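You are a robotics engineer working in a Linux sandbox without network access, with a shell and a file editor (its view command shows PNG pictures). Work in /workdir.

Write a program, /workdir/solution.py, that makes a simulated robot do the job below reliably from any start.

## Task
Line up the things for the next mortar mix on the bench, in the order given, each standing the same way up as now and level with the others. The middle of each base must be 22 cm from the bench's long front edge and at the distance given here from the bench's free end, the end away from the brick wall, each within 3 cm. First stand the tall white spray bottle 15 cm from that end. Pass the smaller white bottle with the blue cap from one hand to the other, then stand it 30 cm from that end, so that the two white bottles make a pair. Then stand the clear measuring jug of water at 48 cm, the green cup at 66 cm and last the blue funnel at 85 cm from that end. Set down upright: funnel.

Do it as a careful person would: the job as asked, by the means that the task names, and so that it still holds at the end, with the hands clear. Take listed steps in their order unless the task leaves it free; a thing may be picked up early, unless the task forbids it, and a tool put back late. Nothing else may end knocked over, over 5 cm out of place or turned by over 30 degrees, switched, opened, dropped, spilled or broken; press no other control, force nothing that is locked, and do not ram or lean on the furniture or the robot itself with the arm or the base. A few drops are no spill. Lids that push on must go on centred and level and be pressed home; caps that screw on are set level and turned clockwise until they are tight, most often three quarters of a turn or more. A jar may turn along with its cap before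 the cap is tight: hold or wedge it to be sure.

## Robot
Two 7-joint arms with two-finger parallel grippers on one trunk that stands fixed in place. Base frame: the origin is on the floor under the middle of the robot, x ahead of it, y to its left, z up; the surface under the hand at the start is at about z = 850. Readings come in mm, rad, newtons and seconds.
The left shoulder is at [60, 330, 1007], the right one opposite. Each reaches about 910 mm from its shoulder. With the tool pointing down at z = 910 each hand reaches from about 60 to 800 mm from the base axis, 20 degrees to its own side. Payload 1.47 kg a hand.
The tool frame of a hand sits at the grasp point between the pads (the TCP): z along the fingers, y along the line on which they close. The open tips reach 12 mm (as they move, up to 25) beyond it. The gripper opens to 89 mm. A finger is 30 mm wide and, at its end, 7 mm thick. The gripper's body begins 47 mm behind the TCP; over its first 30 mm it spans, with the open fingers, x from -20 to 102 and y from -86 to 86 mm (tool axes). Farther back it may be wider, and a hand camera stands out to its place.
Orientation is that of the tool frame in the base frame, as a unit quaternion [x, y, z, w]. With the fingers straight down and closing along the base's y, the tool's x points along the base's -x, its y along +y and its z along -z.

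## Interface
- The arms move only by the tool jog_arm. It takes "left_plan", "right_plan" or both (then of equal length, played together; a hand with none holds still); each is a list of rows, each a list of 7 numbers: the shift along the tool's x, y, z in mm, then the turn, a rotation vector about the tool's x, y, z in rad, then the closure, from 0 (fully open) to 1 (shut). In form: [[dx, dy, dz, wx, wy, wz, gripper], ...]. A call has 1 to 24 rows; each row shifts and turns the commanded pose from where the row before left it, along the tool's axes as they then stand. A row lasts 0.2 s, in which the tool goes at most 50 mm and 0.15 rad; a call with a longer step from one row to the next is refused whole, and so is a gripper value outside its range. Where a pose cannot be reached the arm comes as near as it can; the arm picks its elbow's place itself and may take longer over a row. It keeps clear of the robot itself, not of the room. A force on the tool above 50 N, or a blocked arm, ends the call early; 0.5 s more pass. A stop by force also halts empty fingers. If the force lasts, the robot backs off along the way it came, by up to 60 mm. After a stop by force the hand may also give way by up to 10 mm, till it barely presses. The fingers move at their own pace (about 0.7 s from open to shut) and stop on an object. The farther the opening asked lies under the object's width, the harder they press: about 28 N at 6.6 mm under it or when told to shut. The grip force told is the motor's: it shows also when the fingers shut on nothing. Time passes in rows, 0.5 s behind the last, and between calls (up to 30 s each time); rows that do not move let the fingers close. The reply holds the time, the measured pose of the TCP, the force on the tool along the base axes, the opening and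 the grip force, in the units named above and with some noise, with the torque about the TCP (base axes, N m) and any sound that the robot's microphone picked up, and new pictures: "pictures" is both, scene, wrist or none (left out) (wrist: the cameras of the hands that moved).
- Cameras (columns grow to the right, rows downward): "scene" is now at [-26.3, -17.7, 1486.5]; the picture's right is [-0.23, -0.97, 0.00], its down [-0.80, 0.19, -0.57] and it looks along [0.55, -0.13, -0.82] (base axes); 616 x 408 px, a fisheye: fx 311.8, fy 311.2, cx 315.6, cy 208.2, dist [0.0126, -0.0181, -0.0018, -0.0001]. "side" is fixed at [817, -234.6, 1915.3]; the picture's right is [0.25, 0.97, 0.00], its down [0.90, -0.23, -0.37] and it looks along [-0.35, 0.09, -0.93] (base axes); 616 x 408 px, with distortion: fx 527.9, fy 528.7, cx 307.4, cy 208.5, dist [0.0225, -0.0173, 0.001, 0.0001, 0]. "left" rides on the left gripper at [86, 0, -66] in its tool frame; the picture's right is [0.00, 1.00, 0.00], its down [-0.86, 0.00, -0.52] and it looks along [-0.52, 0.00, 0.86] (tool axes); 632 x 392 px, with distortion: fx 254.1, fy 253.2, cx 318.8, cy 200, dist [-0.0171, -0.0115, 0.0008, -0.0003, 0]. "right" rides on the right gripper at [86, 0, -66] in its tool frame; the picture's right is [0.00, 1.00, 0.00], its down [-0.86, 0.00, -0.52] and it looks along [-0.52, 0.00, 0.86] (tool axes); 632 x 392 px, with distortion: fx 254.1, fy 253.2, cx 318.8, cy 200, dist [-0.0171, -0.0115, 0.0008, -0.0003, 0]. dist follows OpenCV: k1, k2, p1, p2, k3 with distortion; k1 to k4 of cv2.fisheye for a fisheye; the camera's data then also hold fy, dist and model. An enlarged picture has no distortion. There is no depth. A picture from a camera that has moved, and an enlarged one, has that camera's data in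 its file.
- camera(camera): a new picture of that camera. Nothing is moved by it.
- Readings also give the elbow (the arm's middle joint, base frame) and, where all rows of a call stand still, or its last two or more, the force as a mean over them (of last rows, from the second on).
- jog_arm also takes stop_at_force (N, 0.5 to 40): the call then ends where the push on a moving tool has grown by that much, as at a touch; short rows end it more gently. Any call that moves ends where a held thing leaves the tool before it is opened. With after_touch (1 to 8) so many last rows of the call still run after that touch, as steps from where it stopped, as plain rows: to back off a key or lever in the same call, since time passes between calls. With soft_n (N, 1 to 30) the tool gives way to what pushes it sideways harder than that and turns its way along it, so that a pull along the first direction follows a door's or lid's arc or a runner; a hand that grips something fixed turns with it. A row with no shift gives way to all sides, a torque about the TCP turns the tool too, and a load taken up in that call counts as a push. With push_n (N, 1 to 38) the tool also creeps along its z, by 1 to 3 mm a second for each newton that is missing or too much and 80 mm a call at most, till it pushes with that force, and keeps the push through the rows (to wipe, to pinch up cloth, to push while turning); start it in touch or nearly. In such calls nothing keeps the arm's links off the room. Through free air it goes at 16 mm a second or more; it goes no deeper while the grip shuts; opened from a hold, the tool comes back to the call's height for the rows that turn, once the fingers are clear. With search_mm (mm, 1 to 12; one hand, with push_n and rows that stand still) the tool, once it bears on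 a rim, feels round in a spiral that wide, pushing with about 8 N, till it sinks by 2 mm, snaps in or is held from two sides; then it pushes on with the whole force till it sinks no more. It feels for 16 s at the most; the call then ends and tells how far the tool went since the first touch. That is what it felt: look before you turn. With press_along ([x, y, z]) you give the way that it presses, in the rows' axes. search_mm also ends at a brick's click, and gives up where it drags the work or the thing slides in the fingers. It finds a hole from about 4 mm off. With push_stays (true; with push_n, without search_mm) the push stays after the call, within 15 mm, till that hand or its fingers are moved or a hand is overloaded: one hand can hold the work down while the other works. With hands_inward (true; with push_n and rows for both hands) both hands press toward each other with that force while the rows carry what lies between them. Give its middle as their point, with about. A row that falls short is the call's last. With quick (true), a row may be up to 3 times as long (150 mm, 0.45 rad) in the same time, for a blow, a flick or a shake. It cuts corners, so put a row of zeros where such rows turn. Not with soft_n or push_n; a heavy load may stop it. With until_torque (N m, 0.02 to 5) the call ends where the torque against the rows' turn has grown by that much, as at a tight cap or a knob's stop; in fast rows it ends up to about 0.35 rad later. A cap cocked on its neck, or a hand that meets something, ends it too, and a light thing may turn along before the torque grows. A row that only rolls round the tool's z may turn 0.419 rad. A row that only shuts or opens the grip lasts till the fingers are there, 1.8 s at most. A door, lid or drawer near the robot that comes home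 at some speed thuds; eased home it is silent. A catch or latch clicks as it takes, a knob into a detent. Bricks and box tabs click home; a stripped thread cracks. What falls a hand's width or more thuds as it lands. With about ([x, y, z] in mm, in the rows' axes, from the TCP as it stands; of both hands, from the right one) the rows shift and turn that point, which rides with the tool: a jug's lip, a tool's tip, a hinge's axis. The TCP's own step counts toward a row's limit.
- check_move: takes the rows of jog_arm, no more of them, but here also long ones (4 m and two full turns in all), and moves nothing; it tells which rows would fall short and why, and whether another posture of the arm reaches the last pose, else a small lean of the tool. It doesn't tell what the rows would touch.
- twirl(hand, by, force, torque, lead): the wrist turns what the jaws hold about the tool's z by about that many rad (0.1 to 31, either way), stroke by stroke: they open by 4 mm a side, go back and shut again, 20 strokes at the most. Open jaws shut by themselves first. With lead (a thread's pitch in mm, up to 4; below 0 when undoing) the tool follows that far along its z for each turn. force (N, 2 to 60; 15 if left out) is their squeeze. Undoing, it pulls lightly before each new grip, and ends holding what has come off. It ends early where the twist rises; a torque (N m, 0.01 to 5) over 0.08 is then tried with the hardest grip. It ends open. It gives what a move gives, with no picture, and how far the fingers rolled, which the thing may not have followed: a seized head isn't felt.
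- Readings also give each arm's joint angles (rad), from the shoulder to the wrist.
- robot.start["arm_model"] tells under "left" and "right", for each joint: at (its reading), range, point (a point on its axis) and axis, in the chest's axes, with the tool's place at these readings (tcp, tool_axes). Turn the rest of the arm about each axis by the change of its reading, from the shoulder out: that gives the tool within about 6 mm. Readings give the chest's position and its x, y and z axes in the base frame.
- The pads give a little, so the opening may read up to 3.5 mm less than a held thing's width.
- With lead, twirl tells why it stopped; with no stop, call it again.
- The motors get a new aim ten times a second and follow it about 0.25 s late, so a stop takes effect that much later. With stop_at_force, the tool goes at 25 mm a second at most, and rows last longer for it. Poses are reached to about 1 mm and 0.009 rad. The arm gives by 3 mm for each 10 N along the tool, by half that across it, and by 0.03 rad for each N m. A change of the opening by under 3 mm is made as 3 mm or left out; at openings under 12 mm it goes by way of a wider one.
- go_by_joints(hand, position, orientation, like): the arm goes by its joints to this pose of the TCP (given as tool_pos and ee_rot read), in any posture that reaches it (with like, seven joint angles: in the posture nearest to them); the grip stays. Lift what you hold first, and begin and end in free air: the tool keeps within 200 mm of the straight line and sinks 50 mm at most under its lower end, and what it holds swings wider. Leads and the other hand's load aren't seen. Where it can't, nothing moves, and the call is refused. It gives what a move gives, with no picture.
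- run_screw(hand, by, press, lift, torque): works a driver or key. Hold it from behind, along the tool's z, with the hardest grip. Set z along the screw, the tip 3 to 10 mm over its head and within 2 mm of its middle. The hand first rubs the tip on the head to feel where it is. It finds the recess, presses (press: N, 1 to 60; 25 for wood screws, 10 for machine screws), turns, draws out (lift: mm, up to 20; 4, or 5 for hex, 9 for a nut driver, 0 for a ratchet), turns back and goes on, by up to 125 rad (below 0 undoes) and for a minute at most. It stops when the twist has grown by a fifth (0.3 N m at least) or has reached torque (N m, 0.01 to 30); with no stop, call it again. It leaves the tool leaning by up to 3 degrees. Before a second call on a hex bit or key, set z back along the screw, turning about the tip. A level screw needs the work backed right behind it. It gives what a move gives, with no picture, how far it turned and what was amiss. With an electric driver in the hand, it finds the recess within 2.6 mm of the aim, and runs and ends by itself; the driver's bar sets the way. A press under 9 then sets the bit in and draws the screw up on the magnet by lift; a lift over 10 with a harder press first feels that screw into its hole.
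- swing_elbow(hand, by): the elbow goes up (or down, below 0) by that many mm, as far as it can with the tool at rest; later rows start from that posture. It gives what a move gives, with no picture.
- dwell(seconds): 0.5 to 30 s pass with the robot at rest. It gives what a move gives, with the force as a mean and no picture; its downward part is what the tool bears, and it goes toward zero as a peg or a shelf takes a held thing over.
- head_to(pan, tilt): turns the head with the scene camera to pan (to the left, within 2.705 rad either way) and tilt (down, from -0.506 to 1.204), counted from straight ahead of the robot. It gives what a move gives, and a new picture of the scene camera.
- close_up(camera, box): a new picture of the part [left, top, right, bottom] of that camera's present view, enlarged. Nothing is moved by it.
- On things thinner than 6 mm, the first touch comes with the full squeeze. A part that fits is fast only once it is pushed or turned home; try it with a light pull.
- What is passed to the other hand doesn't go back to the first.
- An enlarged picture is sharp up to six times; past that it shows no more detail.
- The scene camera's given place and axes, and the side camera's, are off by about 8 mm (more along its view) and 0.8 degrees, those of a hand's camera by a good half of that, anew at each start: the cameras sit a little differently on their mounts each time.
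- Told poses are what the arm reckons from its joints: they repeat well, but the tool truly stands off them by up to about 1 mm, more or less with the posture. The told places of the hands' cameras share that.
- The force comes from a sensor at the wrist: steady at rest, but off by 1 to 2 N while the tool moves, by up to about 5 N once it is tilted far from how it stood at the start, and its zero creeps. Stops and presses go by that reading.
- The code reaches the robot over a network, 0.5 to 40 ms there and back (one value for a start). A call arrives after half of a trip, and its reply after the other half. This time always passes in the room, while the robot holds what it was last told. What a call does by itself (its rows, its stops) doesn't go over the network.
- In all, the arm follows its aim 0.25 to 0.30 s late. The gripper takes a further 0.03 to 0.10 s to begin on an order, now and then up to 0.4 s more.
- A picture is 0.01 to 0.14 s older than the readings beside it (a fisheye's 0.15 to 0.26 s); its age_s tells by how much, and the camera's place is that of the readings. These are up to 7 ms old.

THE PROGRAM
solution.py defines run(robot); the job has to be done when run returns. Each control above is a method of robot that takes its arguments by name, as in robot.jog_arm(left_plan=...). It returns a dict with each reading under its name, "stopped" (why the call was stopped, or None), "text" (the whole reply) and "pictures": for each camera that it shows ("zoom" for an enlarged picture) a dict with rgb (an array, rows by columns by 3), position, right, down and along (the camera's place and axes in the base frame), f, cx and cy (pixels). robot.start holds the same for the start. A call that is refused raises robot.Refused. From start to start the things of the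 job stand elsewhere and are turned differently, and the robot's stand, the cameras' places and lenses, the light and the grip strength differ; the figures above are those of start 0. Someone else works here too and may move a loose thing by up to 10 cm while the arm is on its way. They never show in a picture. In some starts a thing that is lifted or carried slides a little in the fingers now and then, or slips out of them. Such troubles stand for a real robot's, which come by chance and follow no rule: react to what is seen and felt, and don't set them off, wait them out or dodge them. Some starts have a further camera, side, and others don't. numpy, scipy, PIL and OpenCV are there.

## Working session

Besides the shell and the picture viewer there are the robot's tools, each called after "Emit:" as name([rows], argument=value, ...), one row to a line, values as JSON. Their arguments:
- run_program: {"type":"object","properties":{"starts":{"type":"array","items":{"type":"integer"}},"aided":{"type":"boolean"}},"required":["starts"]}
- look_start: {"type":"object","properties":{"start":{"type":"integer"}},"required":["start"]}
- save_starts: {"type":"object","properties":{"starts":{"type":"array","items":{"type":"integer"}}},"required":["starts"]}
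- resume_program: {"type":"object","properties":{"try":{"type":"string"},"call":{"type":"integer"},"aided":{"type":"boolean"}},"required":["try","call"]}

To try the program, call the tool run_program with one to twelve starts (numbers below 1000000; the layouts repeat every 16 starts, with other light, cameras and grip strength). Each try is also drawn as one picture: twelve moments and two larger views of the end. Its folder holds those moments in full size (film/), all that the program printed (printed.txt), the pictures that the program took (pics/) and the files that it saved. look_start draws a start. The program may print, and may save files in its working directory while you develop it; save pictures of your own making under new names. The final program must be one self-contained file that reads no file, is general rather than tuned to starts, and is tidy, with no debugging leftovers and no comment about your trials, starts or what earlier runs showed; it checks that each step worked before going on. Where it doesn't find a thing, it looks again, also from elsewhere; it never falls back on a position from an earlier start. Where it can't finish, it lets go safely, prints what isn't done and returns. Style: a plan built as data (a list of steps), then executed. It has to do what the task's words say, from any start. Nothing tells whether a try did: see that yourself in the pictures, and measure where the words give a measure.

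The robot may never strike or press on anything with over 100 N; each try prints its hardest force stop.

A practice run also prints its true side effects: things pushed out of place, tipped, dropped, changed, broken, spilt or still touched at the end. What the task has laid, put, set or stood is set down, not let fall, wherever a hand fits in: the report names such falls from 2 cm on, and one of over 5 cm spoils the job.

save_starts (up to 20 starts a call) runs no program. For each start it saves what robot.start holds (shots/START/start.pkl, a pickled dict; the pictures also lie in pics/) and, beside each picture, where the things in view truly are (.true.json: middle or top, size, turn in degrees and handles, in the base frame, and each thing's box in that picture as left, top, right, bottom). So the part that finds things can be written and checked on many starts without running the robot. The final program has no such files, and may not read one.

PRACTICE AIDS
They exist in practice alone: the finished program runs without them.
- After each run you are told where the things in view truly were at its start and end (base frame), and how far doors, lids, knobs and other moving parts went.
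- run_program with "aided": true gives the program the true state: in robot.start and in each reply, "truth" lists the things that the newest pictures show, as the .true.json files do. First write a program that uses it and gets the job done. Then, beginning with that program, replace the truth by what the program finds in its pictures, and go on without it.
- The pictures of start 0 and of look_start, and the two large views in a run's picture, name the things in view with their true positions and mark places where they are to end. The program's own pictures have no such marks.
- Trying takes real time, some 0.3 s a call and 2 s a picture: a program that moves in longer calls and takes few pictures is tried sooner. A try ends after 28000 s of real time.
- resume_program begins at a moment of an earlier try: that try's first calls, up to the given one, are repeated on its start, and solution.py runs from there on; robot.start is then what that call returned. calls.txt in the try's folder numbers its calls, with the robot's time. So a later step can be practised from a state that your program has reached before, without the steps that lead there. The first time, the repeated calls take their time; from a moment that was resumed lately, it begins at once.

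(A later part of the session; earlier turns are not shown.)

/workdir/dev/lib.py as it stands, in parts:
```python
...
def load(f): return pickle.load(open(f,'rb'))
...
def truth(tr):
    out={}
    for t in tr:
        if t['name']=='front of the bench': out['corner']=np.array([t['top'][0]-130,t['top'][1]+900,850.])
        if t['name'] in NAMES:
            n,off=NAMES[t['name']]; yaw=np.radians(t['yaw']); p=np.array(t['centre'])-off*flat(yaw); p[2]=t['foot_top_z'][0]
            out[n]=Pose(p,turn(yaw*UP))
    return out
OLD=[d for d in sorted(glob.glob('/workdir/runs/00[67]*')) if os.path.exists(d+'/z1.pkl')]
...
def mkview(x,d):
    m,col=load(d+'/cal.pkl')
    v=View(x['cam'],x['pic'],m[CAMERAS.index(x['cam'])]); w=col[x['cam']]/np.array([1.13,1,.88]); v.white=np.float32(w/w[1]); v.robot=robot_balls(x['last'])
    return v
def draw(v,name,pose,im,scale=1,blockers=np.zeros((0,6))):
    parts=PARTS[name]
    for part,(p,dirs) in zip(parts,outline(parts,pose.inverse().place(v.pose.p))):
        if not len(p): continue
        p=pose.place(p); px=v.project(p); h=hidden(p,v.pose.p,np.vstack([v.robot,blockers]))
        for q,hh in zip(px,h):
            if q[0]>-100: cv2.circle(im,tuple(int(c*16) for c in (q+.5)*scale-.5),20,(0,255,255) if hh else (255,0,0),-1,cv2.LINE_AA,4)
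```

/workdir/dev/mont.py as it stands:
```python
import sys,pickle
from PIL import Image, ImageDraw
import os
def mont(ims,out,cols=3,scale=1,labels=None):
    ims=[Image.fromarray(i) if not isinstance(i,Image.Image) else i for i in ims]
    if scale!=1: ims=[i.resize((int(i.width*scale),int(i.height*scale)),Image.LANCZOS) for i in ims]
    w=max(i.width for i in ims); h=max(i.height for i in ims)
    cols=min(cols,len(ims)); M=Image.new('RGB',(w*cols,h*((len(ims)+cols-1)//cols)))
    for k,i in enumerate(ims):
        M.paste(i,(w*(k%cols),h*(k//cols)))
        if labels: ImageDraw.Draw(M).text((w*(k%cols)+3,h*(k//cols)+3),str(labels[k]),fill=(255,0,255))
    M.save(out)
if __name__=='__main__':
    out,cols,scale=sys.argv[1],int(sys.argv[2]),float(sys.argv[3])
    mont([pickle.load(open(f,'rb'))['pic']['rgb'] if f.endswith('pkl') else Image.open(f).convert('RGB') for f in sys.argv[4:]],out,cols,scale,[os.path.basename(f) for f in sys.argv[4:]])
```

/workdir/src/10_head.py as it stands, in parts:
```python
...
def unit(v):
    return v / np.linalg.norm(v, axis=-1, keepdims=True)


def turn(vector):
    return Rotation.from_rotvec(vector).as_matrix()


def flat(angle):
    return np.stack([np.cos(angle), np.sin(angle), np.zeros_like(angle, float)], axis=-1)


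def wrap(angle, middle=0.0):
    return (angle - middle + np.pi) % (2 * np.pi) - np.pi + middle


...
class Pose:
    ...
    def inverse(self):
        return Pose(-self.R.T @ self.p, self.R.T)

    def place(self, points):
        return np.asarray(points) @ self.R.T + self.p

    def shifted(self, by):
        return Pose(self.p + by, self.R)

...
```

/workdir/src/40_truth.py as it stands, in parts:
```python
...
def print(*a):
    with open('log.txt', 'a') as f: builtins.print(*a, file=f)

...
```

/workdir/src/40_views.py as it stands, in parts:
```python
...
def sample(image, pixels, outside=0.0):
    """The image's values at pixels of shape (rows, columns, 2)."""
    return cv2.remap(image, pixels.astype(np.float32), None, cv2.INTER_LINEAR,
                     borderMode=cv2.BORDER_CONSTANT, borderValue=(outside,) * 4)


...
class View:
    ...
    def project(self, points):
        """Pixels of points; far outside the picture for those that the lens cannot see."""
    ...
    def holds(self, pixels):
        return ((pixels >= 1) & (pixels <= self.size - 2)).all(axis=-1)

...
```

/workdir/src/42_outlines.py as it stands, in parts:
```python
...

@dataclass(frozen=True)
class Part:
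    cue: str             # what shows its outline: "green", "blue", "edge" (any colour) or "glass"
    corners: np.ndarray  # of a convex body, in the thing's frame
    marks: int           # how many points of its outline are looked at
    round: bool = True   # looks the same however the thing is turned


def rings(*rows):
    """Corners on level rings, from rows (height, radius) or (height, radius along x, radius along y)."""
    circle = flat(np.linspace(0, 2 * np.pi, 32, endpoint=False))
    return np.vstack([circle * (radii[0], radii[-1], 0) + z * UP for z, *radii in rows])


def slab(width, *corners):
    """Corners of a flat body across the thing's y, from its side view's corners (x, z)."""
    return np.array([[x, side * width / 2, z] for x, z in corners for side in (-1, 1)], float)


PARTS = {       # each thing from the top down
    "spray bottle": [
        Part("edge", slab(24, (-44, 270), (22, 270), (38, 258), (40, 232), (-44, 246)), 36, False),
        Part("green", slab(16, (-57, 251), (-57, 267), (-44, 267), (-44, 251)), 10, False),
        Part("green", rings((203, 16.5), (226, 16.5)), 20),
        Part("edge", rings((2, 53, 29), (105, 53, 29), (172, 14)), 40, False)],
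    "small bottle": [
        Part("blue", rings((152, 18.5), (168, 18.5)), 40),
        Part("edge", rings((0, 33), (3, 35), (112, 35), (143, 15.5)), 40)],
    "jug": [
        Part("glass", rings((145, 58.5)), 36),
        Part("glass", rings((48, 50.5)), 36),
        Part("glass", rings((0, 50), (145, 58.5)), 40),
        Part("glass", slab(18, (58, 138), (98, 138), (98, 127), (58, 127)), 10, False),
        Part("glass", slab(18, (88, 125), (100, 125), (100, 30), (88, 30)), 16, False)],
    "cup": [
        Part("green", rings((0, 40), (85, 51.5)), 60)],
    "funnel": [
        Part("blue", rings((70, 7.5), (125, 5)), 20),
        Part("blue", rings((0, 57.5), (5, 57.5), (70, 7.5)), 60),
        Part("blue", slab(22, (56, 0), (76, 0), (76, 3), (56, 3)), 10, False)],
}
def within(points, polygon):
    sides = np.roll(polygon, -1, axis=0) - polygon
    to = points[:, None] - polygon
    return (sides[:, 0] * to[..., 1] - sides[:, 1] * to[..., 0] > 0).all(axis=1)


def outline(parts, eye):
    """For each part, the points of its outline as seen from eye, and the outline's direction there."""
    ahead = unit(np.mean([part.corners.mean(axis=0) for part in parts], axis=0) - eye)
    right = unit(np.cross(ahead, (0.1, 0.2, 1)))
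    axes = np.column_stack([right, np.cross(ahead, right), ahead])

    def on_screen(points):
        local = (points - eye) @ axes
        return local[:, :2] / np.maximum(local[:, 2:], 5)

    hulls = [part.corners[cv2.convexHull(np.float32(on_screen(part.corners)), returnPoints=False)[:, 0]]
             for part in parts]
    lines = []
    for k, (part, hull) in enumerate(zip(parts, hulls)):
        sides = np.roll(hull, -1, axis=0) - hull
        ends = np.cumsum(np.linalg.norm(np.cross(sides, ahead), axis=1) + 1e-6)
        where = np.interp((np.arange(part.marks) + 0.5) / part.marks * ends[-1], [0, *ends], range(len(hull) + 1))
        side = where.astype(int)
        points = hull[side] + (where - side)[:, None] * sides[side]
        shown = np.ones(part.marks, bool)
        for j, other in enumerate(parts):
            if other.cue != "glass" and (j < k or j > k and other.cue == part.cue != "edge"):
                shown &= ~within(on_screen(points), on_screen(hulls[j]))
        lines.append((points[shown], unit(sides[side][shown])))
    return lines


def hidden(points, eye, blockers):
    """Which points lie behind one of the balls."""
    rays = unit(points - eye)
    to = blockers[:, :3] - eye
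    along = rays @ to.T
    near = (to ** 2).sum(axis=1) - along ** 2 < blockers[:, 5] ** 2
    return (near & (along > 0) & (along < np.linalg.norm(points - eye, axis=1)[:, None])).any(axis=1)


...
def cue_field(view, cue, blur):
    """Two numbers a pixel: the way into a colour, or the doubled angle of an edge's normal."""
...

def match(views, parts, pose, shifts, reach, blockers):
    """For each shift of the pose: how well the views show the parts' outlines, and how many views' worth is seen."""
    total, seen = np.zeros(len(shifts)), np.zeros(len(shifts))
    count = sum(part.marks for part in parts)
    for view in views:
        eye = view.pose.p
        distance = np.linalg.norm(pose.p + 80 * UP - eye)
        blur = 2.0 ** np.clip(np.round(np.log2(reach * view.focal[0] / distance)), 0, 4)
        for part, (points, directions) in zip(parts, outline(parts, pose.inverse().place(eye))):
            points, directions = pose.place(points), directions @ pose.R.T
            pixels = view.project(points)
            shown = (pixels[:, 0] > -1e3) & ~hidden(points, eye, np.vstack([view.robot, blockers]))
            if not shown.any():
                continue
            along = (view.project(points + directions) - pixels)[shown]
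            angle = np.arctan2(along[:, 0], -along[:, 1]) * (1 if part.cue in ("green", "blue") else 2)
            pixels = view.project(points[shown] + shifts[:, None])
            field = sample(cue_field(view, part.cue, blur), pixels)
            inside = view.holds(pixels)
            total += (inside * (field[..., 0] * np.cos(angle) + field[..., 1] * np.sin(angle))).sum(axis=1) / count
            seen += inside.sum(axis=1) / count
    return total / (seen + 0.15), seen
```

View /workdir/dev/o.png

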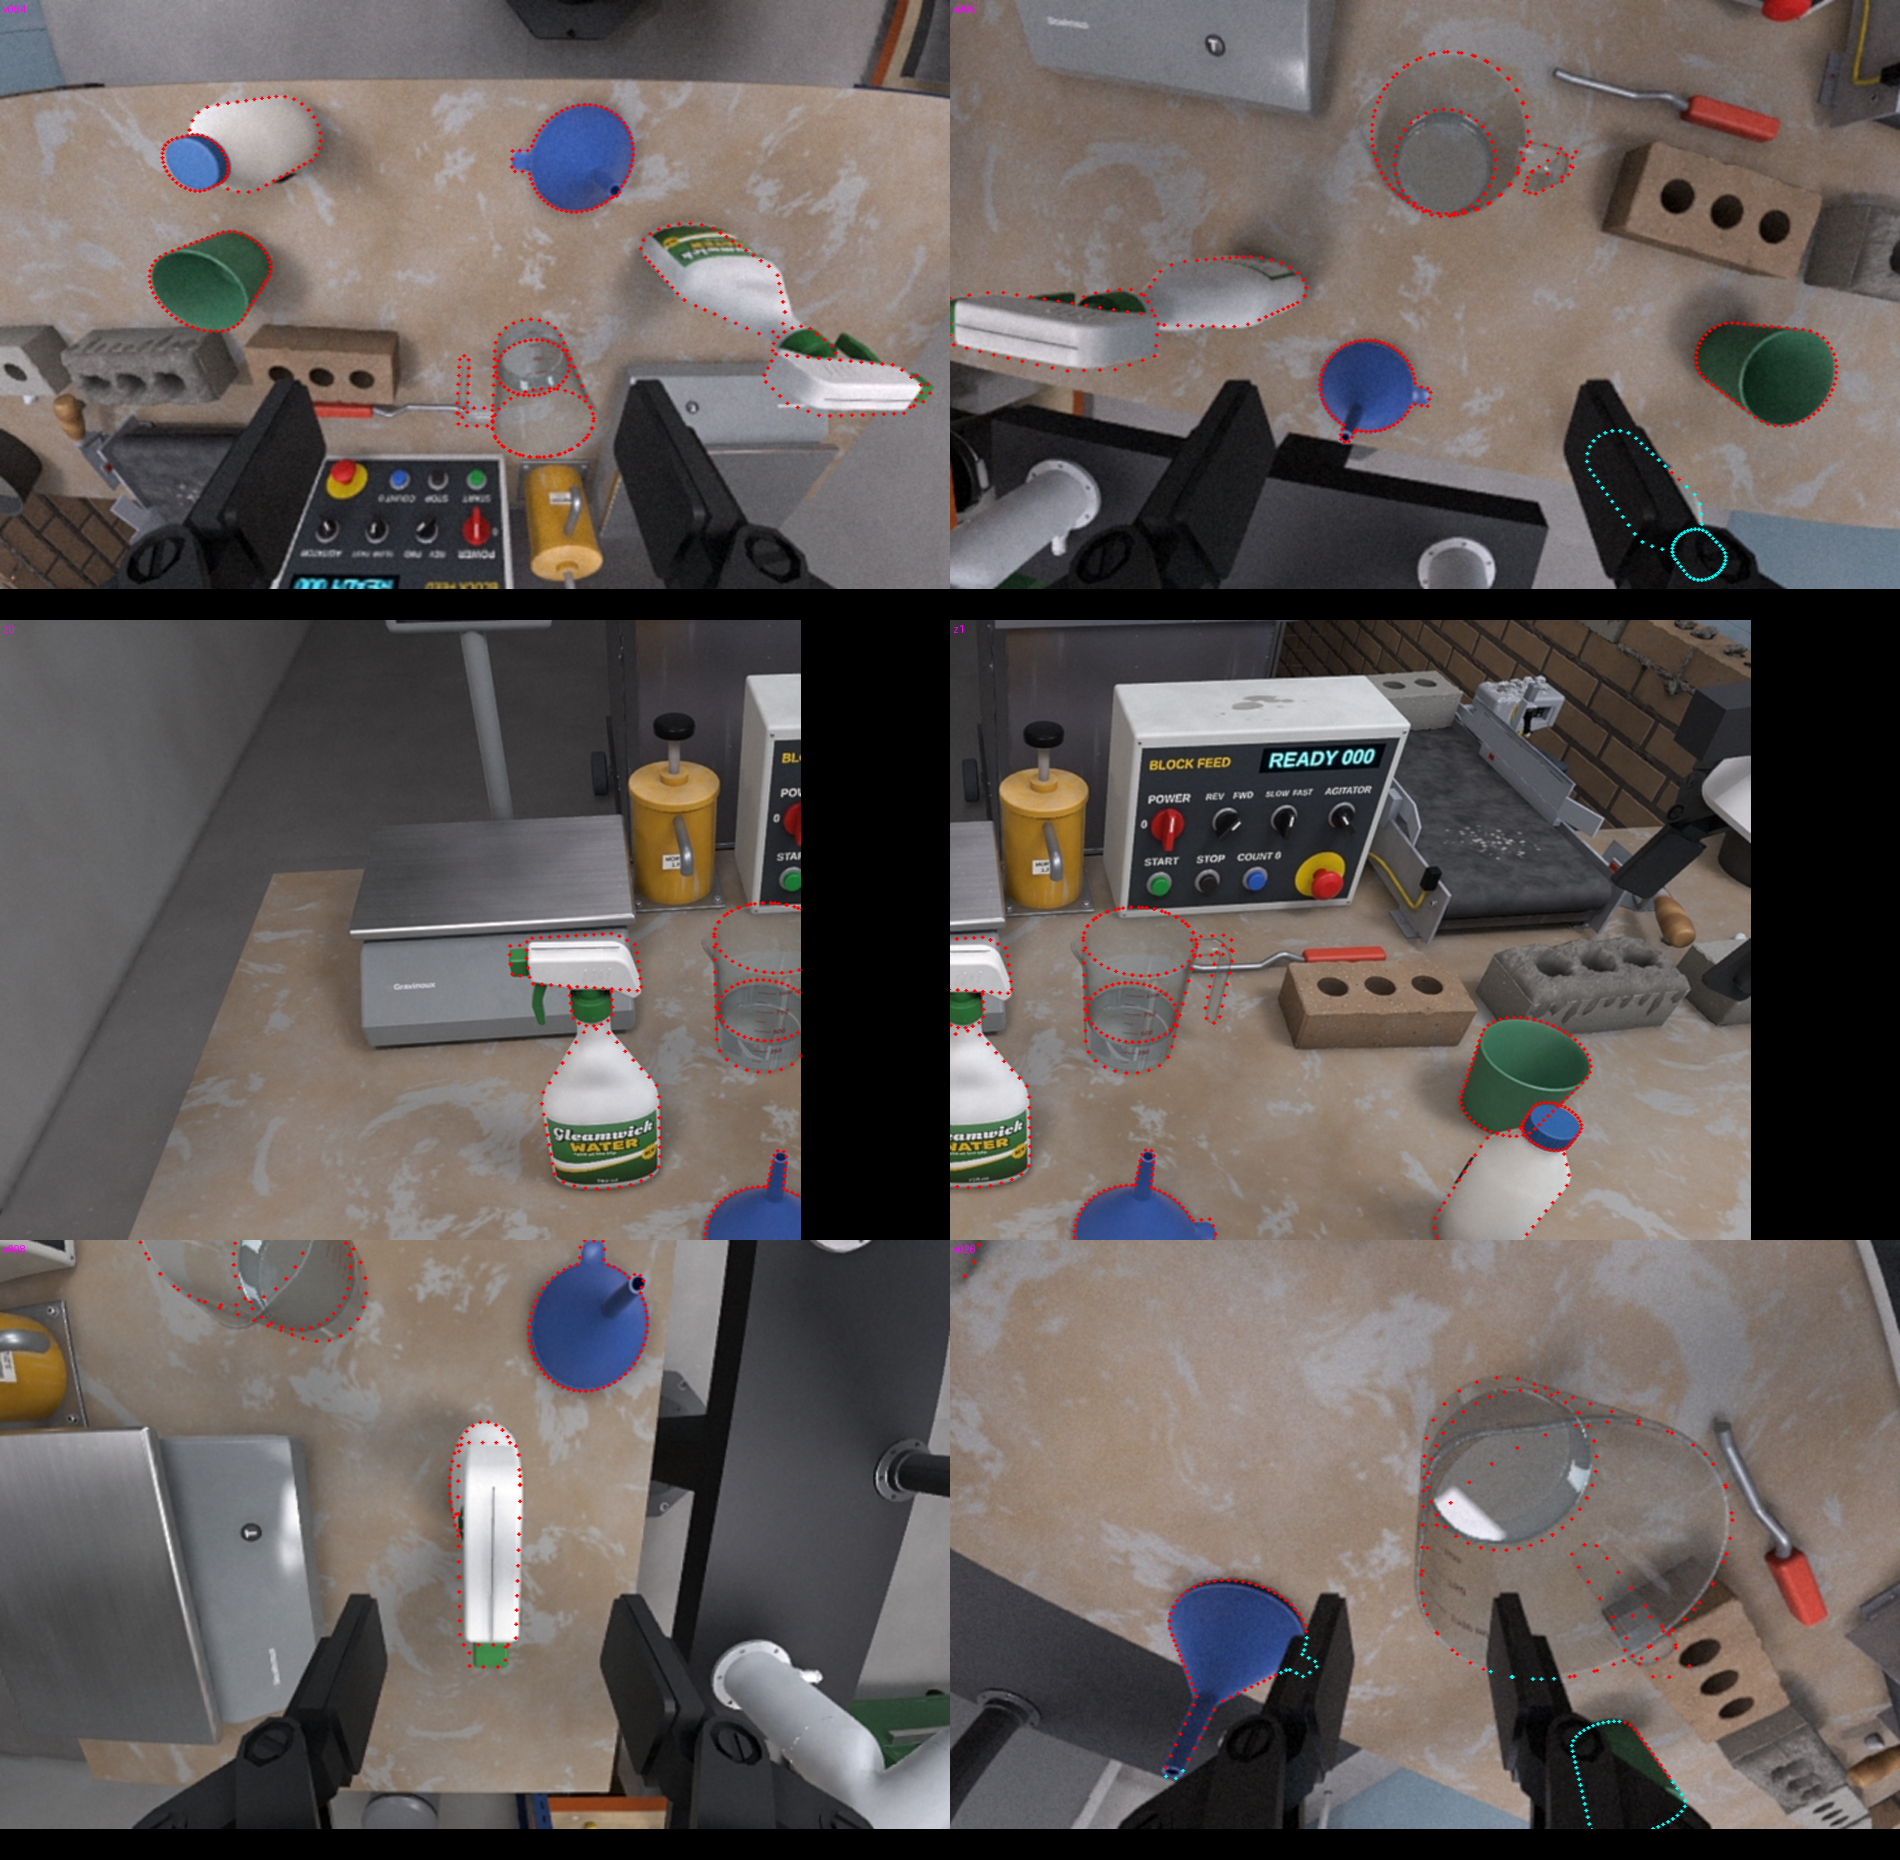

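```bash
cd /workdir; cat > dev/t_fit.py <<'E'
from lib import *
data=[]
for d in OLD[::2]:
    for f in [f'{d}/{n}.pkl' for n in ['v001','v002','v004','v005','z0','z1','v008','v012','v026','v030']]:
        if not os.path.exists(f): continue
        x=load(f); data.append((mkview(x,d),truth(x['truth'])))
Z=np.zeros((1,3)); NB=np.zeros((0,6))
def sc(name,parts):
    t=0;s=0
    for v,T in data:
        if name in T and T[name].p[2]<853:
            f,n=match([v],parts,T[name],Z,1.0,NB); t+=f[0]*(n[0]+.15); s+=n[0]
    return t/s
def tune(name,mk,x0,steps=(2,1,.5)):
    x=np.array(x0,float); b=sc(name,mk(x)); b0=b
    for st in steps:
        for rep in range(3):
            ch=False
            for i in range(len(x)):
                for sg in (1,-1):
                    y=x.copy(); y[i]+=sg*st; c=sc(name,mk(y))
                    if c>b+1e-3: x,b,ch=y,c,True; break
            if not ch: break
    print(name,x0,'->',x.tolist(),round(b0,3),round(b,3),flush=True)
tune('jug',lambda x:[Part('glass',rings((x[0],x[1])),36)],[48,50.5])
tune('jug',lambda x:[Part('glass',rings((x[0],x[1])),36)],[145,58.5])
tune('jug',lambda x:[Part('glass',rings((x[0],x[1])),36)],[3,48])
tune('jug',lambda x:[Part('glass',rings((0,x[0]),(145,x[1])),36)],[50,58.5])
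tune('jug',lambda x:[Part('glass',slab(x[0],(58,x[1]),(x[3],x[1]),(x[3],x[2]),(58,x[2])),16)],[18,138,127,98])
tune('jug',lambda x:[Part('glass',slab(x[0],(x[1],130),(x[2],130),(x[2]+x[4],x[3]),(x[1]+x[4],x[3])),16)],[18,88,100,30,0])
tune('spray bottle',lambda x:[Part('edge',slab(x[0],(x[1],x[2]),(x[3],x[2]),(x[4],x[5]),(x[6],x[7]),(x[1],x[8])),36)],[24,-44,270,22,38,258,40,232,246],(2,1))
tune('spray bottle',lambda x:[Part('edge',rings((2,x[0],x[1]),(x[2],x[0],x[1]),(x[3],14)),36)],[53,29,105,172],(2,1))
tune('small bottle',lambda x:[Part('edge',rings((0,x[1]),(3,x[0]),(x[2],x[0]),(x[3],15.5)),36)],[35,33,112,143],(2,1))
E
cd dev; time python t_fit.py
```

```text
jug [48, 50.5] -> [44.0, 50.5] 0.527 0.643
jug [145, 58.5] -> [143.5, 59.5] 0.528 0.557
jug [3, 48] -> [8.0, 52.0] 0.49 0.611
jug [50, 58.5] -> [50.0, 58.5] 0.747 0.747
jug [18, 138, 127, 98] -> [18.0, 132.0, 133.0, 91.5] 0.327 0.552
jug [18, 88, 100, 30, 0] -> [20.0, 91.0, 98.0, 32.0, 0.0] 0.311 0.356
spray bottle [24, -44, 270, 22, 38, 258, 40, 232, 246] -> [23.0, -43.0, 268.0, 22.0, 33.0, 255.0, 39.0, 230.0, 250.0] 0.645 0.817
spray bottle [53, 29, 105, 172] -> [55.0, 30.0, 104.0, 178.0] 0.704 0.745
small bottle [35, 33, 112, 143] -> [35.0, 34.0, 118.0, 137.0] 0.666 0.701
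real	0m9.360s
user	0m9.006s
sys	0m0.452s
```

```bash
cd /workdir; python - <<'E'
p='/workdir/src/42_outlines.py'; s=open(p).read()
s=s.replace("slab(24, (-44, 270), (22, 270), (38, 258), (40, 232), (-44, 246))","slab(23, (-43, 268), (22, 268), (33, 255), (39, 230), (-43, 250))")
s=s.replace("rings((2, 53, 29), (105, 53, 29), (172, 14))","rings((2, 54, 30), (104, 54, 30), (176, 14))")
s=s.replace("rings((0, 33), (3, 35), (112, 35), (143, 15.5))","rings((0, 34), (3, 35), (116, 35), (140, 15.5))")
s=s.replace("rings((145, 58.5)), 36","rings((144, 59)), 36").replace("rings((48, 50.5))","rings((44, 50.5))")
s=s.replace("slab(18, (58, 138), (98, 138), (98, 127), (58, 127))","slab(18, (58, 134), (93, 134), (93, 131), (58, 131))")
s=s.replace("slab(18, (88, 125), (100, 125), (100, 30), (88, 30))","slab(19, (91, 128), (98, 128), (98, 32), (91, 32))")
s+='''

@dataclass(frozen=True)
class Sighting:
    pose: Pose
    fit: float           # near 1 where the whole outline shows, near 0 for a wrong guess
    seen: float          # how many views' worth of the outline could be looked at


def best_nearby(views, parts, pose, span, step, turns, blockers):
    """The best fit within span of the pose, and turned by any of the turns."""
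    line = np.arange(-span, span + step / 2, step)
    shifts = np.array([[x, y, 0] for x in line for y in line])
    sightings = []
    for angle in turns:
        turned = Pose(pose.p, turn(angle * UP) @ pose.R)
        fit, seen = match(views, parts, turned, shifts, 0.55 * step, blockers)
        sightings.append(Sighting(turned.shifted(shifts[fit.argmax()]), fit.max(), seen[fit.argmax()]))
    return max(sightings, key=lambda sighting: sighting.fit)


def refine(views, name, pose, blockers, any_turn=False):
    """The best fit close to the pose."""
    parts = PARTS[name]
    coarse, fine = [0.0], [0.0]
    if not all(part.round for part in parts):
        coarse = np.radians(range(0, 360, 12) if any_turn else (0, -10, 10))
        fine = np.radians((0, -3, 3, -6, 6))
    pose = best_nearby(views, parts, pose, 16, 4, coarse, blockers).pose
    return best_nearby(views, parts, pose, 4, 1, fine, blockers)


def search(views, name, spots, blockers):
    """The best fit within 50 mm of any of the spots, turned any way."""
    parts = [part for part in PARTS[name] if part.round]
    turns = [0.0]
    if 2 * len(parts) < len(PARTS[name]):
        parts, turns = PARTS[name], np.radians(range(0, 360, 30))
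    rough = [best_nearby(views, parts, Pose(spot), 48, 8, turns, blockers) for spot in spots]
    rough.sort(key=lambda sighting: -sighting.fit)
    return max((refine(views, name, sighting.pose, blockers, any_turn=True) for sighting in rough[:4]),
               key=lambda sighting: sighting.fit)
'''
open(p,'w').write(s)
E
cat > dev/t_glob.py <<'E'
from lib import *
NB=np.zeros((0,6))
for d in OLD:
    ds=[load(f'{d}/{n}.pkl') for n in ['v001','v002','v003','v004','v005','v006','z0','z1']]
    views=[mkview(x,d) for x in ds]; T={}
    for x in ds: T.update(truth(x['truth']))
    spots=np.array([T['corner']+(u,-v,0) for u in range(50,500,100) for v in range(50,1300,100)])
    out=[]
    for name in PARTS:
        t=time.time(); s=search(views,name,spots,NB)
        far=spots[np.linalg.norm(spots-T[name].p,axis=1)>150]
        s2=search(views,name,far,NB) if len(sys.argv)>1 else s
        out.append(f"{name[:5]} {np.round(s.pose.p-T[name].p)[:2]} {np.degrees(wrap(s.pose.yaw-T[name].yaw)) if name in ('jug','funnel','spray bottle') else 0:.0f}° {s.fit:.2f}/{s2.fit:.2f} n{s.seen:.1f} {time.time()-t:.0f}s")
    print(d[-11:],' | '.join(out),flush=True)
E
cd dev; time python t_glob.py 1
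```

```text
006_start11 spray [ 1. -0.] -0° 0.78/0.32 n3.4 35s | small [-1. -1.] 0° 0.78/0.30 n4.3 2s | jug [-1. -0.] 126° 0.64/0.23 n5.6 8s | cup [-1.  0.] 0° 0.76/0.04 n3.8 1s | funne [-0. -1.] 2° 0.74/0.04 n5.1 6s
006_start14 spray [ 0. -0.] -0° 0.74/0.31 n3.5 34s | small [-1. -1.] 0° 0.79/0.26 n4.9 2s | jug [0. 2.] 84° 0.49/0.25 n3.6 7s | cup [-1.  0.] 0° 0.68/0.05 n4.2 1s | funne [0. 0.] -0° 0.72/0.04 n5.2 6s
006_start21 spray [-1. -0.] -0° 0.64/0.32 n3.5 35s | small [-1.  0.] 0° 0.72/0.27 n4.4 2s | jug [-2.  0.] 165° 0.53/0.23 n4.2 8s | cup [-1.  1.] 0° 0.60/0.09 n4.1 1s | funne [0. 0.] -0° 0.71/0.04 n5.2 6s
006_start38 spray [ 1. -0.] -0° 0.74/0.33 n3.5 36s | small [1. 0.] 0° 0.76/0.26 n3.5 2s | jug [ 1. -0.] -0° 0.65/0.21 n6.3 8s | cup [ 1. -1.] 0° 0.65/0.04 n4.5 1s | funne [1. 0.] 0° 0.72/0.05 n5.0 6s
007_start21 spray [-1. -0.] -0° 0.64/0.32 n3.5 36s | small [-1.  0.] 0° 0.72/0.27 n4.4 2s | jug [-1. -0.] 3° 0.57/0.22 n4.6 7s | cup [-1. -1.] 0° 0.62/0.09 n4.1 1s | funne [ 0. -1.] -0° 0.73/0.03 n5.2 6s
007_start30 spray [1. 0.] -0° 0.74/0.34 n3.5 35s | small [1. 0.] 0° 0.78/0.29 n5.1 2s | jug [4. 2.] -0° 0.53/0.23 n3.9 7s | cup [ 2. -2.] 0° 0.75/0.04 n4.2 1s | funne [ 2. -1.] 0° 0.76/0.04 n5.3 5s
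007_start43 spray [0. 0.] -0° 0.78/0.33 n3.5 35s | small [-1.  1.] 0° 0.80/0.32 n4.4 2s | jug [-1.  0.] -0° 0.65/0.23 n6.2 7s | cup [-1.  0.] 0° 0.71/0.04 n4.0 1s | funne [-1.  0.] 2° 0.77/0.03 n5.0 6s
007_start56 spray [-1.  0.] -0° 0.73/0.35 n4.8 34s | small [-1.  1.] 0° 0.76/0.27 n2.8 2s | jug [-2.  0.] -0° 0.61/0.26 n6.1 7s | cup [-1.  1.] 0° 0.64/0.06 n3.7 1s | funne [-1.  0.] -0° 0.66/0.04 n5.1 6s
007_start63 spray [0. 0.] -0° 0.73/0.31 n3.7 36s | small [-1. -1.] 0° 0.71/0.28 n3.7 2s | jug [0. 0.] -0° 0.68/0.27 n6.0 8s | cup [-1. -1.] 0° 0.73/0.05 n4.3 1s | funne [-1. -1.] -2° 0.76/0.05 n5.1 6s
real	7m45.656s
user	7m45.335s
sys	0m0.368s
```

```bash
cd /workdir; python - <<'E'
p='/workdir/src/42_outlines.py'; s=open(p).read()
a=s.index('def outline('); b=s.index('def hidden(')
s=s[:a]+'''def outline(parts, eye):
    """Points of the parts' outlines as seen from eye, the outline's direction at each, and their cues."""
    ahead = unit(parts[0].corners.mean(axis=0) + parts[-1].corners.mean(axis=0) - 2 * eye)
    right = unit(np.array([ahead[1] + 1e-6, -ahead[0], 0]))
    axes = np.column_stack([right, np.cross(ahead, right), ahead])

    def on_screen(points):
        local = (points - eye) @ axes
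        return local[:, :2] / np.maximum(local[:, 2:], 5)

    hulls = [part.corners[cv2.convexHull(np.float32(on_screen(part.corners)), returnPoints=False)[:, 0]]
             for part in parts]
    lines = []
    for k, (part, hull) in enumerate(zip(parts, hulls)):
        sides = np.roll(hull, -1, axis=0) - hull
        ends = np.cumsum(np.linalg.norm(sides @ axes[:, :2], axis=1) + 1e-6)
        where = np.interp((np.arange(part.marks) + 0.5) / part.marks * ends[-1], [0, *ends], range(len(hull) + 1))
        side = where.astype(int)
        points = hull[side] + (where - side)[:, None] * sides[side]
        shown = np.ones(part.marks, bool)
        for j, other in enumerate(parts):
            if other.cue != "glass" and (j < k or j > k and other.cue == part.cue != "edge"):
                shown &= ~within(on_screen(points), on_screen(hulls[j]))
        lines.append((points[shown], unit(sides[side][shown]), np.full(shown.sum(), part.cue)))
    return map(np.concatenate, zip(*lines))


'''+s[b:]
a=s.index('def match('); b=s.index('@dataclass(frozen=True)\nclass Sighting')
s=s[:a]+'''def match(views, parts, pose, shifts, reach, blockers):
    """For each shift of the pose: how well the views show the outline, and how many views' worth of it is in sight."""
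    total, seen = np.zeros(len(shifts)), np.zeros(len(shifts))
    count = sum(part.marks for part in parts)
    for view in views:
        eye = view.pose.p
        points, directions, cues = outline(parts, pose.inverse().place(eye))
        points, directions = pose.place(points), directions @ pose.R.T
        pixels, further = view.project(np.array([points, points + directions]))
        shown = (np.abs(pixels - view.size / 2) < 0.7 * view.size).all(axis=1)
        shown &= ~hidden(points, eye, np.vstack([view.robot, blockers]))
        normals = np.arctan2(*((further - pixels) * (1, -1)).T)
        blur = 2.0 ** np.clip(np.round(np.log2(reach * view.focal[0] / np.linalg.norm(pose.p + 80 * UP - eye))), 0, 4)
        for cue in set(cues[shown]):
            chosen = shown & (cues == cue)
            angle = normals[chosen] * (1 if cue in ("green", "blue") else 2)
            pixels = view.project(points[chosen] + shifts[:, None])
            field, inside = sample(cue_field(view, cue, blur), pixels), view.holds(pixels)
            total += (inside * (field[..., 0] * np.cos(angle) + field[..., 1] * np.sin(angle))).sum(axis=1) / count
            seen += inside.sum(axis=1) / count
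    return total / (seen + 0.15), seen


'''+s[b:]
a=s.index('def refine(')
s=s[:a]+'''def refine(views, name, pose, blockers, swing=12):
    """The best fit close to the pose, turned by up to swing degrees."""
    parts = PARTS[name]
    turning = [part for part in parts if not part.round]
    if not turning:
        pose = best_nearby(views, parts, pose, 16, 4, [0], blockers).pose
    elif 2 * len(turning) > len(parts):
        pose = best_nearby(views, parts, pose, 16, 4, range(-swing, swing + 1, 12), blockers).pose
        pose = best_nearby(views, parts, pose, 4, 2, range(-6, 7, 2), blockers).pose
    else:
        for span, step in ((16, 4), (3, 1)):
            pose = best_nearby(views, [part for part in parts if part.round], pose, span, step, [0], blockers).pose
        pose = best_nearby(views, parts, pose, 0, 2, range(-swing, swing + 1, 3), blockers).pose
    return best_nearby(views, parts, pose, 4, 1, [0], blockers)


def search(views, name, spots, blockers):
    """The best fit within 50 mm of any of the spots, turned any way."""
    parts = [part for part in PARTS[name] if part.round]
    rough = [best_nearby(views, parts, Pose(spot), 48, 8, [0], blockers) for spot in spots]
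    rough.sort(key=lambda sighting: -sighting.fit)
    return max((refine(views, name, sighting.pose, blockers, 180) for sighting in rough[:4]),
               key=lambda sighting: sighting.fit)
'''
s=s.replace('"""The best fit within span of the pose, and turned by any of the turns."""','"""The best fit within span of the pose, turned by any of the turns (degrees)."""').replace("for angle in turns:\n        turned = Pose(pose.p, turn(angle * UP) @ pose.R)","for angle in np.radians(turns):\n        turned = Pose(pose.p, turn(angle * UP) @ pose.R)")
open(p,'w').write(s)
p='/workdir/dev/lib.py'; s=open(p).read()
a=s.index('    for part,(p,dirs)')
s=s[:a]+'''    p,dirs,cues=outline(parts,pose.inverse().place(v.pose.p))
    p=pose.place(p); px=v.project(p); h=hidden(p,v.pose.p,np.vstack([v.robot,blockers]))
    for q,hh in zip(px,h):
        if q[0]>-100: cv2.circle(im,tuple(int(c*16) for c in (q+.5)*scale-.5),20,(0,255,255) if hh else (255,0,0),-1,cv2.LINE_AA,4)
'''
open(p,'w').write(s)
E
cd dev; export OMP_NUM_THREADS=1; time python t_glob.py
```

```text
006_start11 spray [ 1. -0.] 0° 0.78/0.78 n3.4 3s | small [-1. -1.] 0° 0.78/0.78 n4.3 1s | jug [-1. -0.] 0° 0.66/0.66 n6.0 4s | cup [-1.  0.] 0° 0.76/0.76 n3.8 1s | funne [-0. -1.] 2° 0.74/0.74 n5.2 4s
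006_start14 spray [ 0. -0.] 0° 0.74/0.74 n3.5 3s | small [-1. -1.] 0° 0.78/0.78 n4.9 1s | jug [1. 0.] -3° 0.52/0.52 n3.8 4s | cup [-1.  0.] 0° 0.68/0.68 n4.2 1s | funne [0. 0.] 0° 0.72/0.72 n5.2 4s
006_start21 spray [-1. -0.] 0° 0.64/0.64 n3.4 2s | small [-1.  0.] 0° 0.72/0.72 n4.4 1s | jug [-1.  0.] 0° 0.55/0.55 n4.8 4s | cup [-1.  1.] 0° 0.60/0.60 n4.1 1s | funne [0. 0.] 0° 0.71/0.71 n5.1 4s
006_start38 spray [1. 0.] 0° 0.73/0.73 n3.5 3s | small [1. 0.] 0° 0.76/0.76 n3.5 1s | jug [ 0. -0.] 3° 0.66/0.66 n6.3 4s | cup [ 1. -1.] 0° 0.65/0.65 n4.6 1s | funne [1. 0.] 0° 0.72/0.72 n4.9 4s
007_start21 spray [-1. -0.] 0° 0.63/0.63 n3.5 3s | small [-1.  0.] 0° 0.72/0.72 n4.4 1s | jug [-1.  0.] 0° 0.56/0.56 n4.7 4s | cup [-1. -1.] 0° 0.62/0.62 n4.1 1s | funne [ 0. -1.] 0° 0.73/0.73 n5.2 4s
007_start30 spray [1. 0.] 0° 0.73/0.73 n3.5 2s | small [1. 0.] 0° 0.78/0.78 n5.1 1s | jug [4. 2.] 0° 0.53/0.53 n3.9 4s | cup [ 2. -2.] 0° 0.75/0.75 n4.2 1s | funne [ 2. -1.] 0° 0.76/0.76 n5.3 4s
007_start43 spray [0. 0.] 0° 0.78/0.78 n3.5 3s | small [-1.  1.] 0° 0.79/0.79 n4.4 1s | jug [-1.  0.] 0° 0.65/0.65 n6.2 4s | cup [-1.  0.] 0° 0.71/0.71 n4.0 1s | funne [-1.  0.] -1° 0.77/0.77 n5.0 4s
007_start56 spray [-1.  0.] 0° 0.72/0.72 n4.8 2s | small [-1.  1.] 0° 0.74/0.74 n2.9 1s | jug [-2.  0.] 0° 0.62/0.62 n6.1 4s | cup [-1.  1.] 0° 0.64/0.64 n3.7 1s | funne [-1.  0.] 0° 0.66/0.66 n5.1 4s
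007_start63 spray [0. 0.] 0° 0.72/0.72 n3.7 3s | small [-1. -1.] 0° 0.71/0.71 n3.7 1s | jug [0. 0.] 0° 0.69/0.69 n6.0 4s | cup [-1. -1.] 0° 0.73/0.73 n4.3 1s | funne [-1. -1.] -2° 0.75/0.75 n5.1 4s
real	1m54.724s
user	1m54.083s
sys	0m0.472s
```

```bash
cd /workdir; cat > dev/t_track.py <<'E'
from lib import *
import collections
NB=np.zeros((0,6)); rng=np.random.default_rng(0); res=collections.defaultdict(list)
for d in OLD:
    for f in sorted(glob.glob(d+'/v*.pkl'))[7:]:
        x=load(f); T=truth(x['truth'])
        v=mkview(x,d)
        if x['cam']=='scene':
            if rng.random()>.3: continue
            names=[(n,'scene') for n in T if n!='corner']
        else:
            h=x['cam']; tp=np.array(x['last'][h+'_tool_pos'])
            c=[n for n in T if n!='corner']
            if not c: continue
            name=min(c,key=lambda n:np.linalg.norm((T[n].p-tp)[:2]))
            if np.linalg.norm((T[name].p-tp)[:2])>110: continue
            zt=tp[2]-T[name].p[2]; side=name=='small bottle' and zt<150
            near=zt<{'spray bottle':258,'small bottle':92 if side else 163,'jug':123,'cup':66,'funnel':102}[name]+15
            names=[(name,('side ' if side else '')+('held' if T[name].p[2]>853 else 'grip' if near else 'hover'))]
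        for name,kind in names:
            a=rng.uniform(0,7)
            s=refine([v],name,T[name].shifted(8*flat(a)),NB)
            s2=refine([v],name,T[name].shifted(rng.uniform(30,100)*flat(a)),NB)
            res[name,kind].append((np.linalg.norm(s.pose.p-T[name].p),abs(np.degrees(wrap(s.pose.yaw-T[name].yaw))),s.fit,s.seen,s2.fit,f[-22:]))
for k in sorted(res):
    r=np.array([e[:5] for e in res[k]])
    print(k,len(r),'err med %.1f max %.1f'%(np.median(r[:,0]),r[:,0].max()),'yaw max %.0f'%r[:,1].max(),'fit min %.2f med %.2f'%(r[:,2].min(),np.median(r[:,2])),'seen min %.2f'%r[:,3].min(),'false med %.2f max %.2f'%(np.median(r[:,4]),r[:,4].max()),res[k][r[:,0].argmax()][5],res[k][r[:,2].argmin()][5])
E
cd dev; export OMP_NUM_THREADS=1; time python t_track.py
```

```text
('cup', 'grip') 5 err med 1.7 max 2.3 yaw max 0 fit min 0.35 med 0.39 seen min 0.78 false med 0.10 max 0.14 s/007_start21/v034.pkl s/006_start38/v055.pkl
('cup', 'held') 10 err med 13.2 max 17.0 yaw max 0 fit min 0.12 med 0.17 seen min 0.68 false med 0.04 max 0.09 s/007_start43/v035.pkl s/007_start43/v035.pkl
('cup', 'hover') 10 err med 1.7 max 2.7 yaw max 0 fit min 0.42 med 0.55 seen min 0.90 false med 0.05 max 0.18 s/007_start63/v033.pkl s/007_start56/v037.pkl
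('cup', 'scene') 25 err med 3.1 max 33.6 yaw max 0 fit min 0.00 med 0.68 seen min 0.00 false med 0.07 max 0.44 s/007_start21/v031.pkl s/006_start38/v030.pkl
('funnel', 'grip') 5 err med 1.2 max 2.8 yaw max 3 fit min 0.59 med 0.63 seen min 0.80 false med 0.04 max 0.05 s/007_start43/v041.pkl s/007_start63/v041.pkl
('funnel', 'held') 9 err med 1.7 max 2.7 yaw max 12 fit min 0.56 med 0.61 seen min 0.69 false med 0.03 max 0.20 s/007_start43/v042.pkl s/007_start43/v043.pkl
('funnel', 'hover') 11 err med 1.6 max 2.1 yaw max 3 fit min 0.66 med 0.71 seen min 0.73 false med 0.03 max 0.06 s/007_start43/v044.pkl s/006_start38/v065.pkl
('funnel', 'scene') 25 err med 2.3 max 4.8 yaw max 3 fit min 0.62 med 0.65 seen min 0.82 false med 0.07 max 0.16 s/007_start30/v044.pkl s/007_start56/v024.pkl
('jug', 'grip') 6 err med 1.2 max 2.2 yaw max 12 fit min 0.53 med 0.62 seen min 0.59 false med 0.16 max 0.45 s/007_start43/v027.pkl s/007_start56/v027.pkl
('jug', 'held') 10 err med 1.0 max 1.8 yaw max 12 fit min 0.47 med 0.54 seen min 0.68 false med 0.17 max 0.24 s/007_start63/v028.pkl s/007_start43/v028.pkl
('jug', 'hover') 13 err med 2.0 max 3.5 yaw max 12 fit min 0.34 med 0.59 seen min 0.78 false med 0.17 max 0.39 s/007_start56/v026.pkl s/006_start38/v044.pkl
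('jug', 'scene') 25 err med 3.6 max 10.5 yaw max 12 fit min 0.27 med 0.41 seen min 0.28 false med 0.12 max 0.46 s/007_start30/v013.pkl s/006_start14/v032.pkl
('small bottle', 'grip') 12 err med 2.1 max 4.2 yaw max 0 fit min 0.50 med 0.57 seen min 0.93 false med 0.15 max 0.22 s/007_start43/v016.pkl s/007_start30/v028.pkl
('small bottle', 'held') 24 err med 2.3 max 11.4 yaw max 0 fit min 0.25 med 0.53 seen min 0.79 false med 0.12 max 0.22 s/007_start30/v017.pkl s/007_start30/v018.pkl
('small bottle', 'hover') 19 err med 1.1 max 3.7 yaw max 0 fit min 0.56 med 0.73 seen min 0.90 false med 0.13 max 0.23 s/007_start63/v015.pkl s/006_start38/v029.pkl
('small bottle', 'scene') 25 err med 2.2 max 5.7 yaw max 0 fit min 0.56 med 0.64 seen min 0.68 false med 0.11 max 0.41 s/006_start38/v067.pkl s/007_start56/v024.pkl
('small bottle', 'side held') 20 err med 3.3 max 6.0 yaw max 0 fit min 0.39 med 0.56 seen min 0.38 false med 0.18 max 0.41 s/007_start56/v020.pkl s/007_start43/v019.pkl
('small bottle', 'side hover') 5 err med 1.5 max 2.3 yaw max 0 fit min 0.37 med 0.49 seen min 1.00 false med 0.18 max 0.25 s/007_start63/v023.pkl s/007_start43/v023.pkl
('spray bottle', 'grip') 20 err med 1.3 max 12.7 yaw max 4 fit min 0.29 med 0.66 seen min 0.35 false med 0.24 max 0.36 s/006_start14/v029.pkl s/006_start14/v029.pkl
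('spray bottle', 'held') 26 err med 2.0 max 6.0 yaw max 10 fit min 0.50 med 0.63 seen min 0.22 false med 0.20 max 0.41 s/007_start56/v011.pkl s/006_start14/v015.pkl
('spray bottle', 'hover') 40 err med 1.4 max 3.5 yaw max 2 fit min 0.68 med 0.77 seen min 0.55 false med 0.23 max 0.43 s/006_start38/v008.pkl s/006_start14/v021.pkl
('spray bottle', 'scene') 25 err med 5.2 max 10.6 yaw max 4 fit min 0.43 med 0.68 seen min 0.62 false med 0.15 max 0.68 s/007_start30/v013.pkl s/007_start43/v025.pkl
real	0m24.381s
user	0m22.338s
sys	0m1.764s
```

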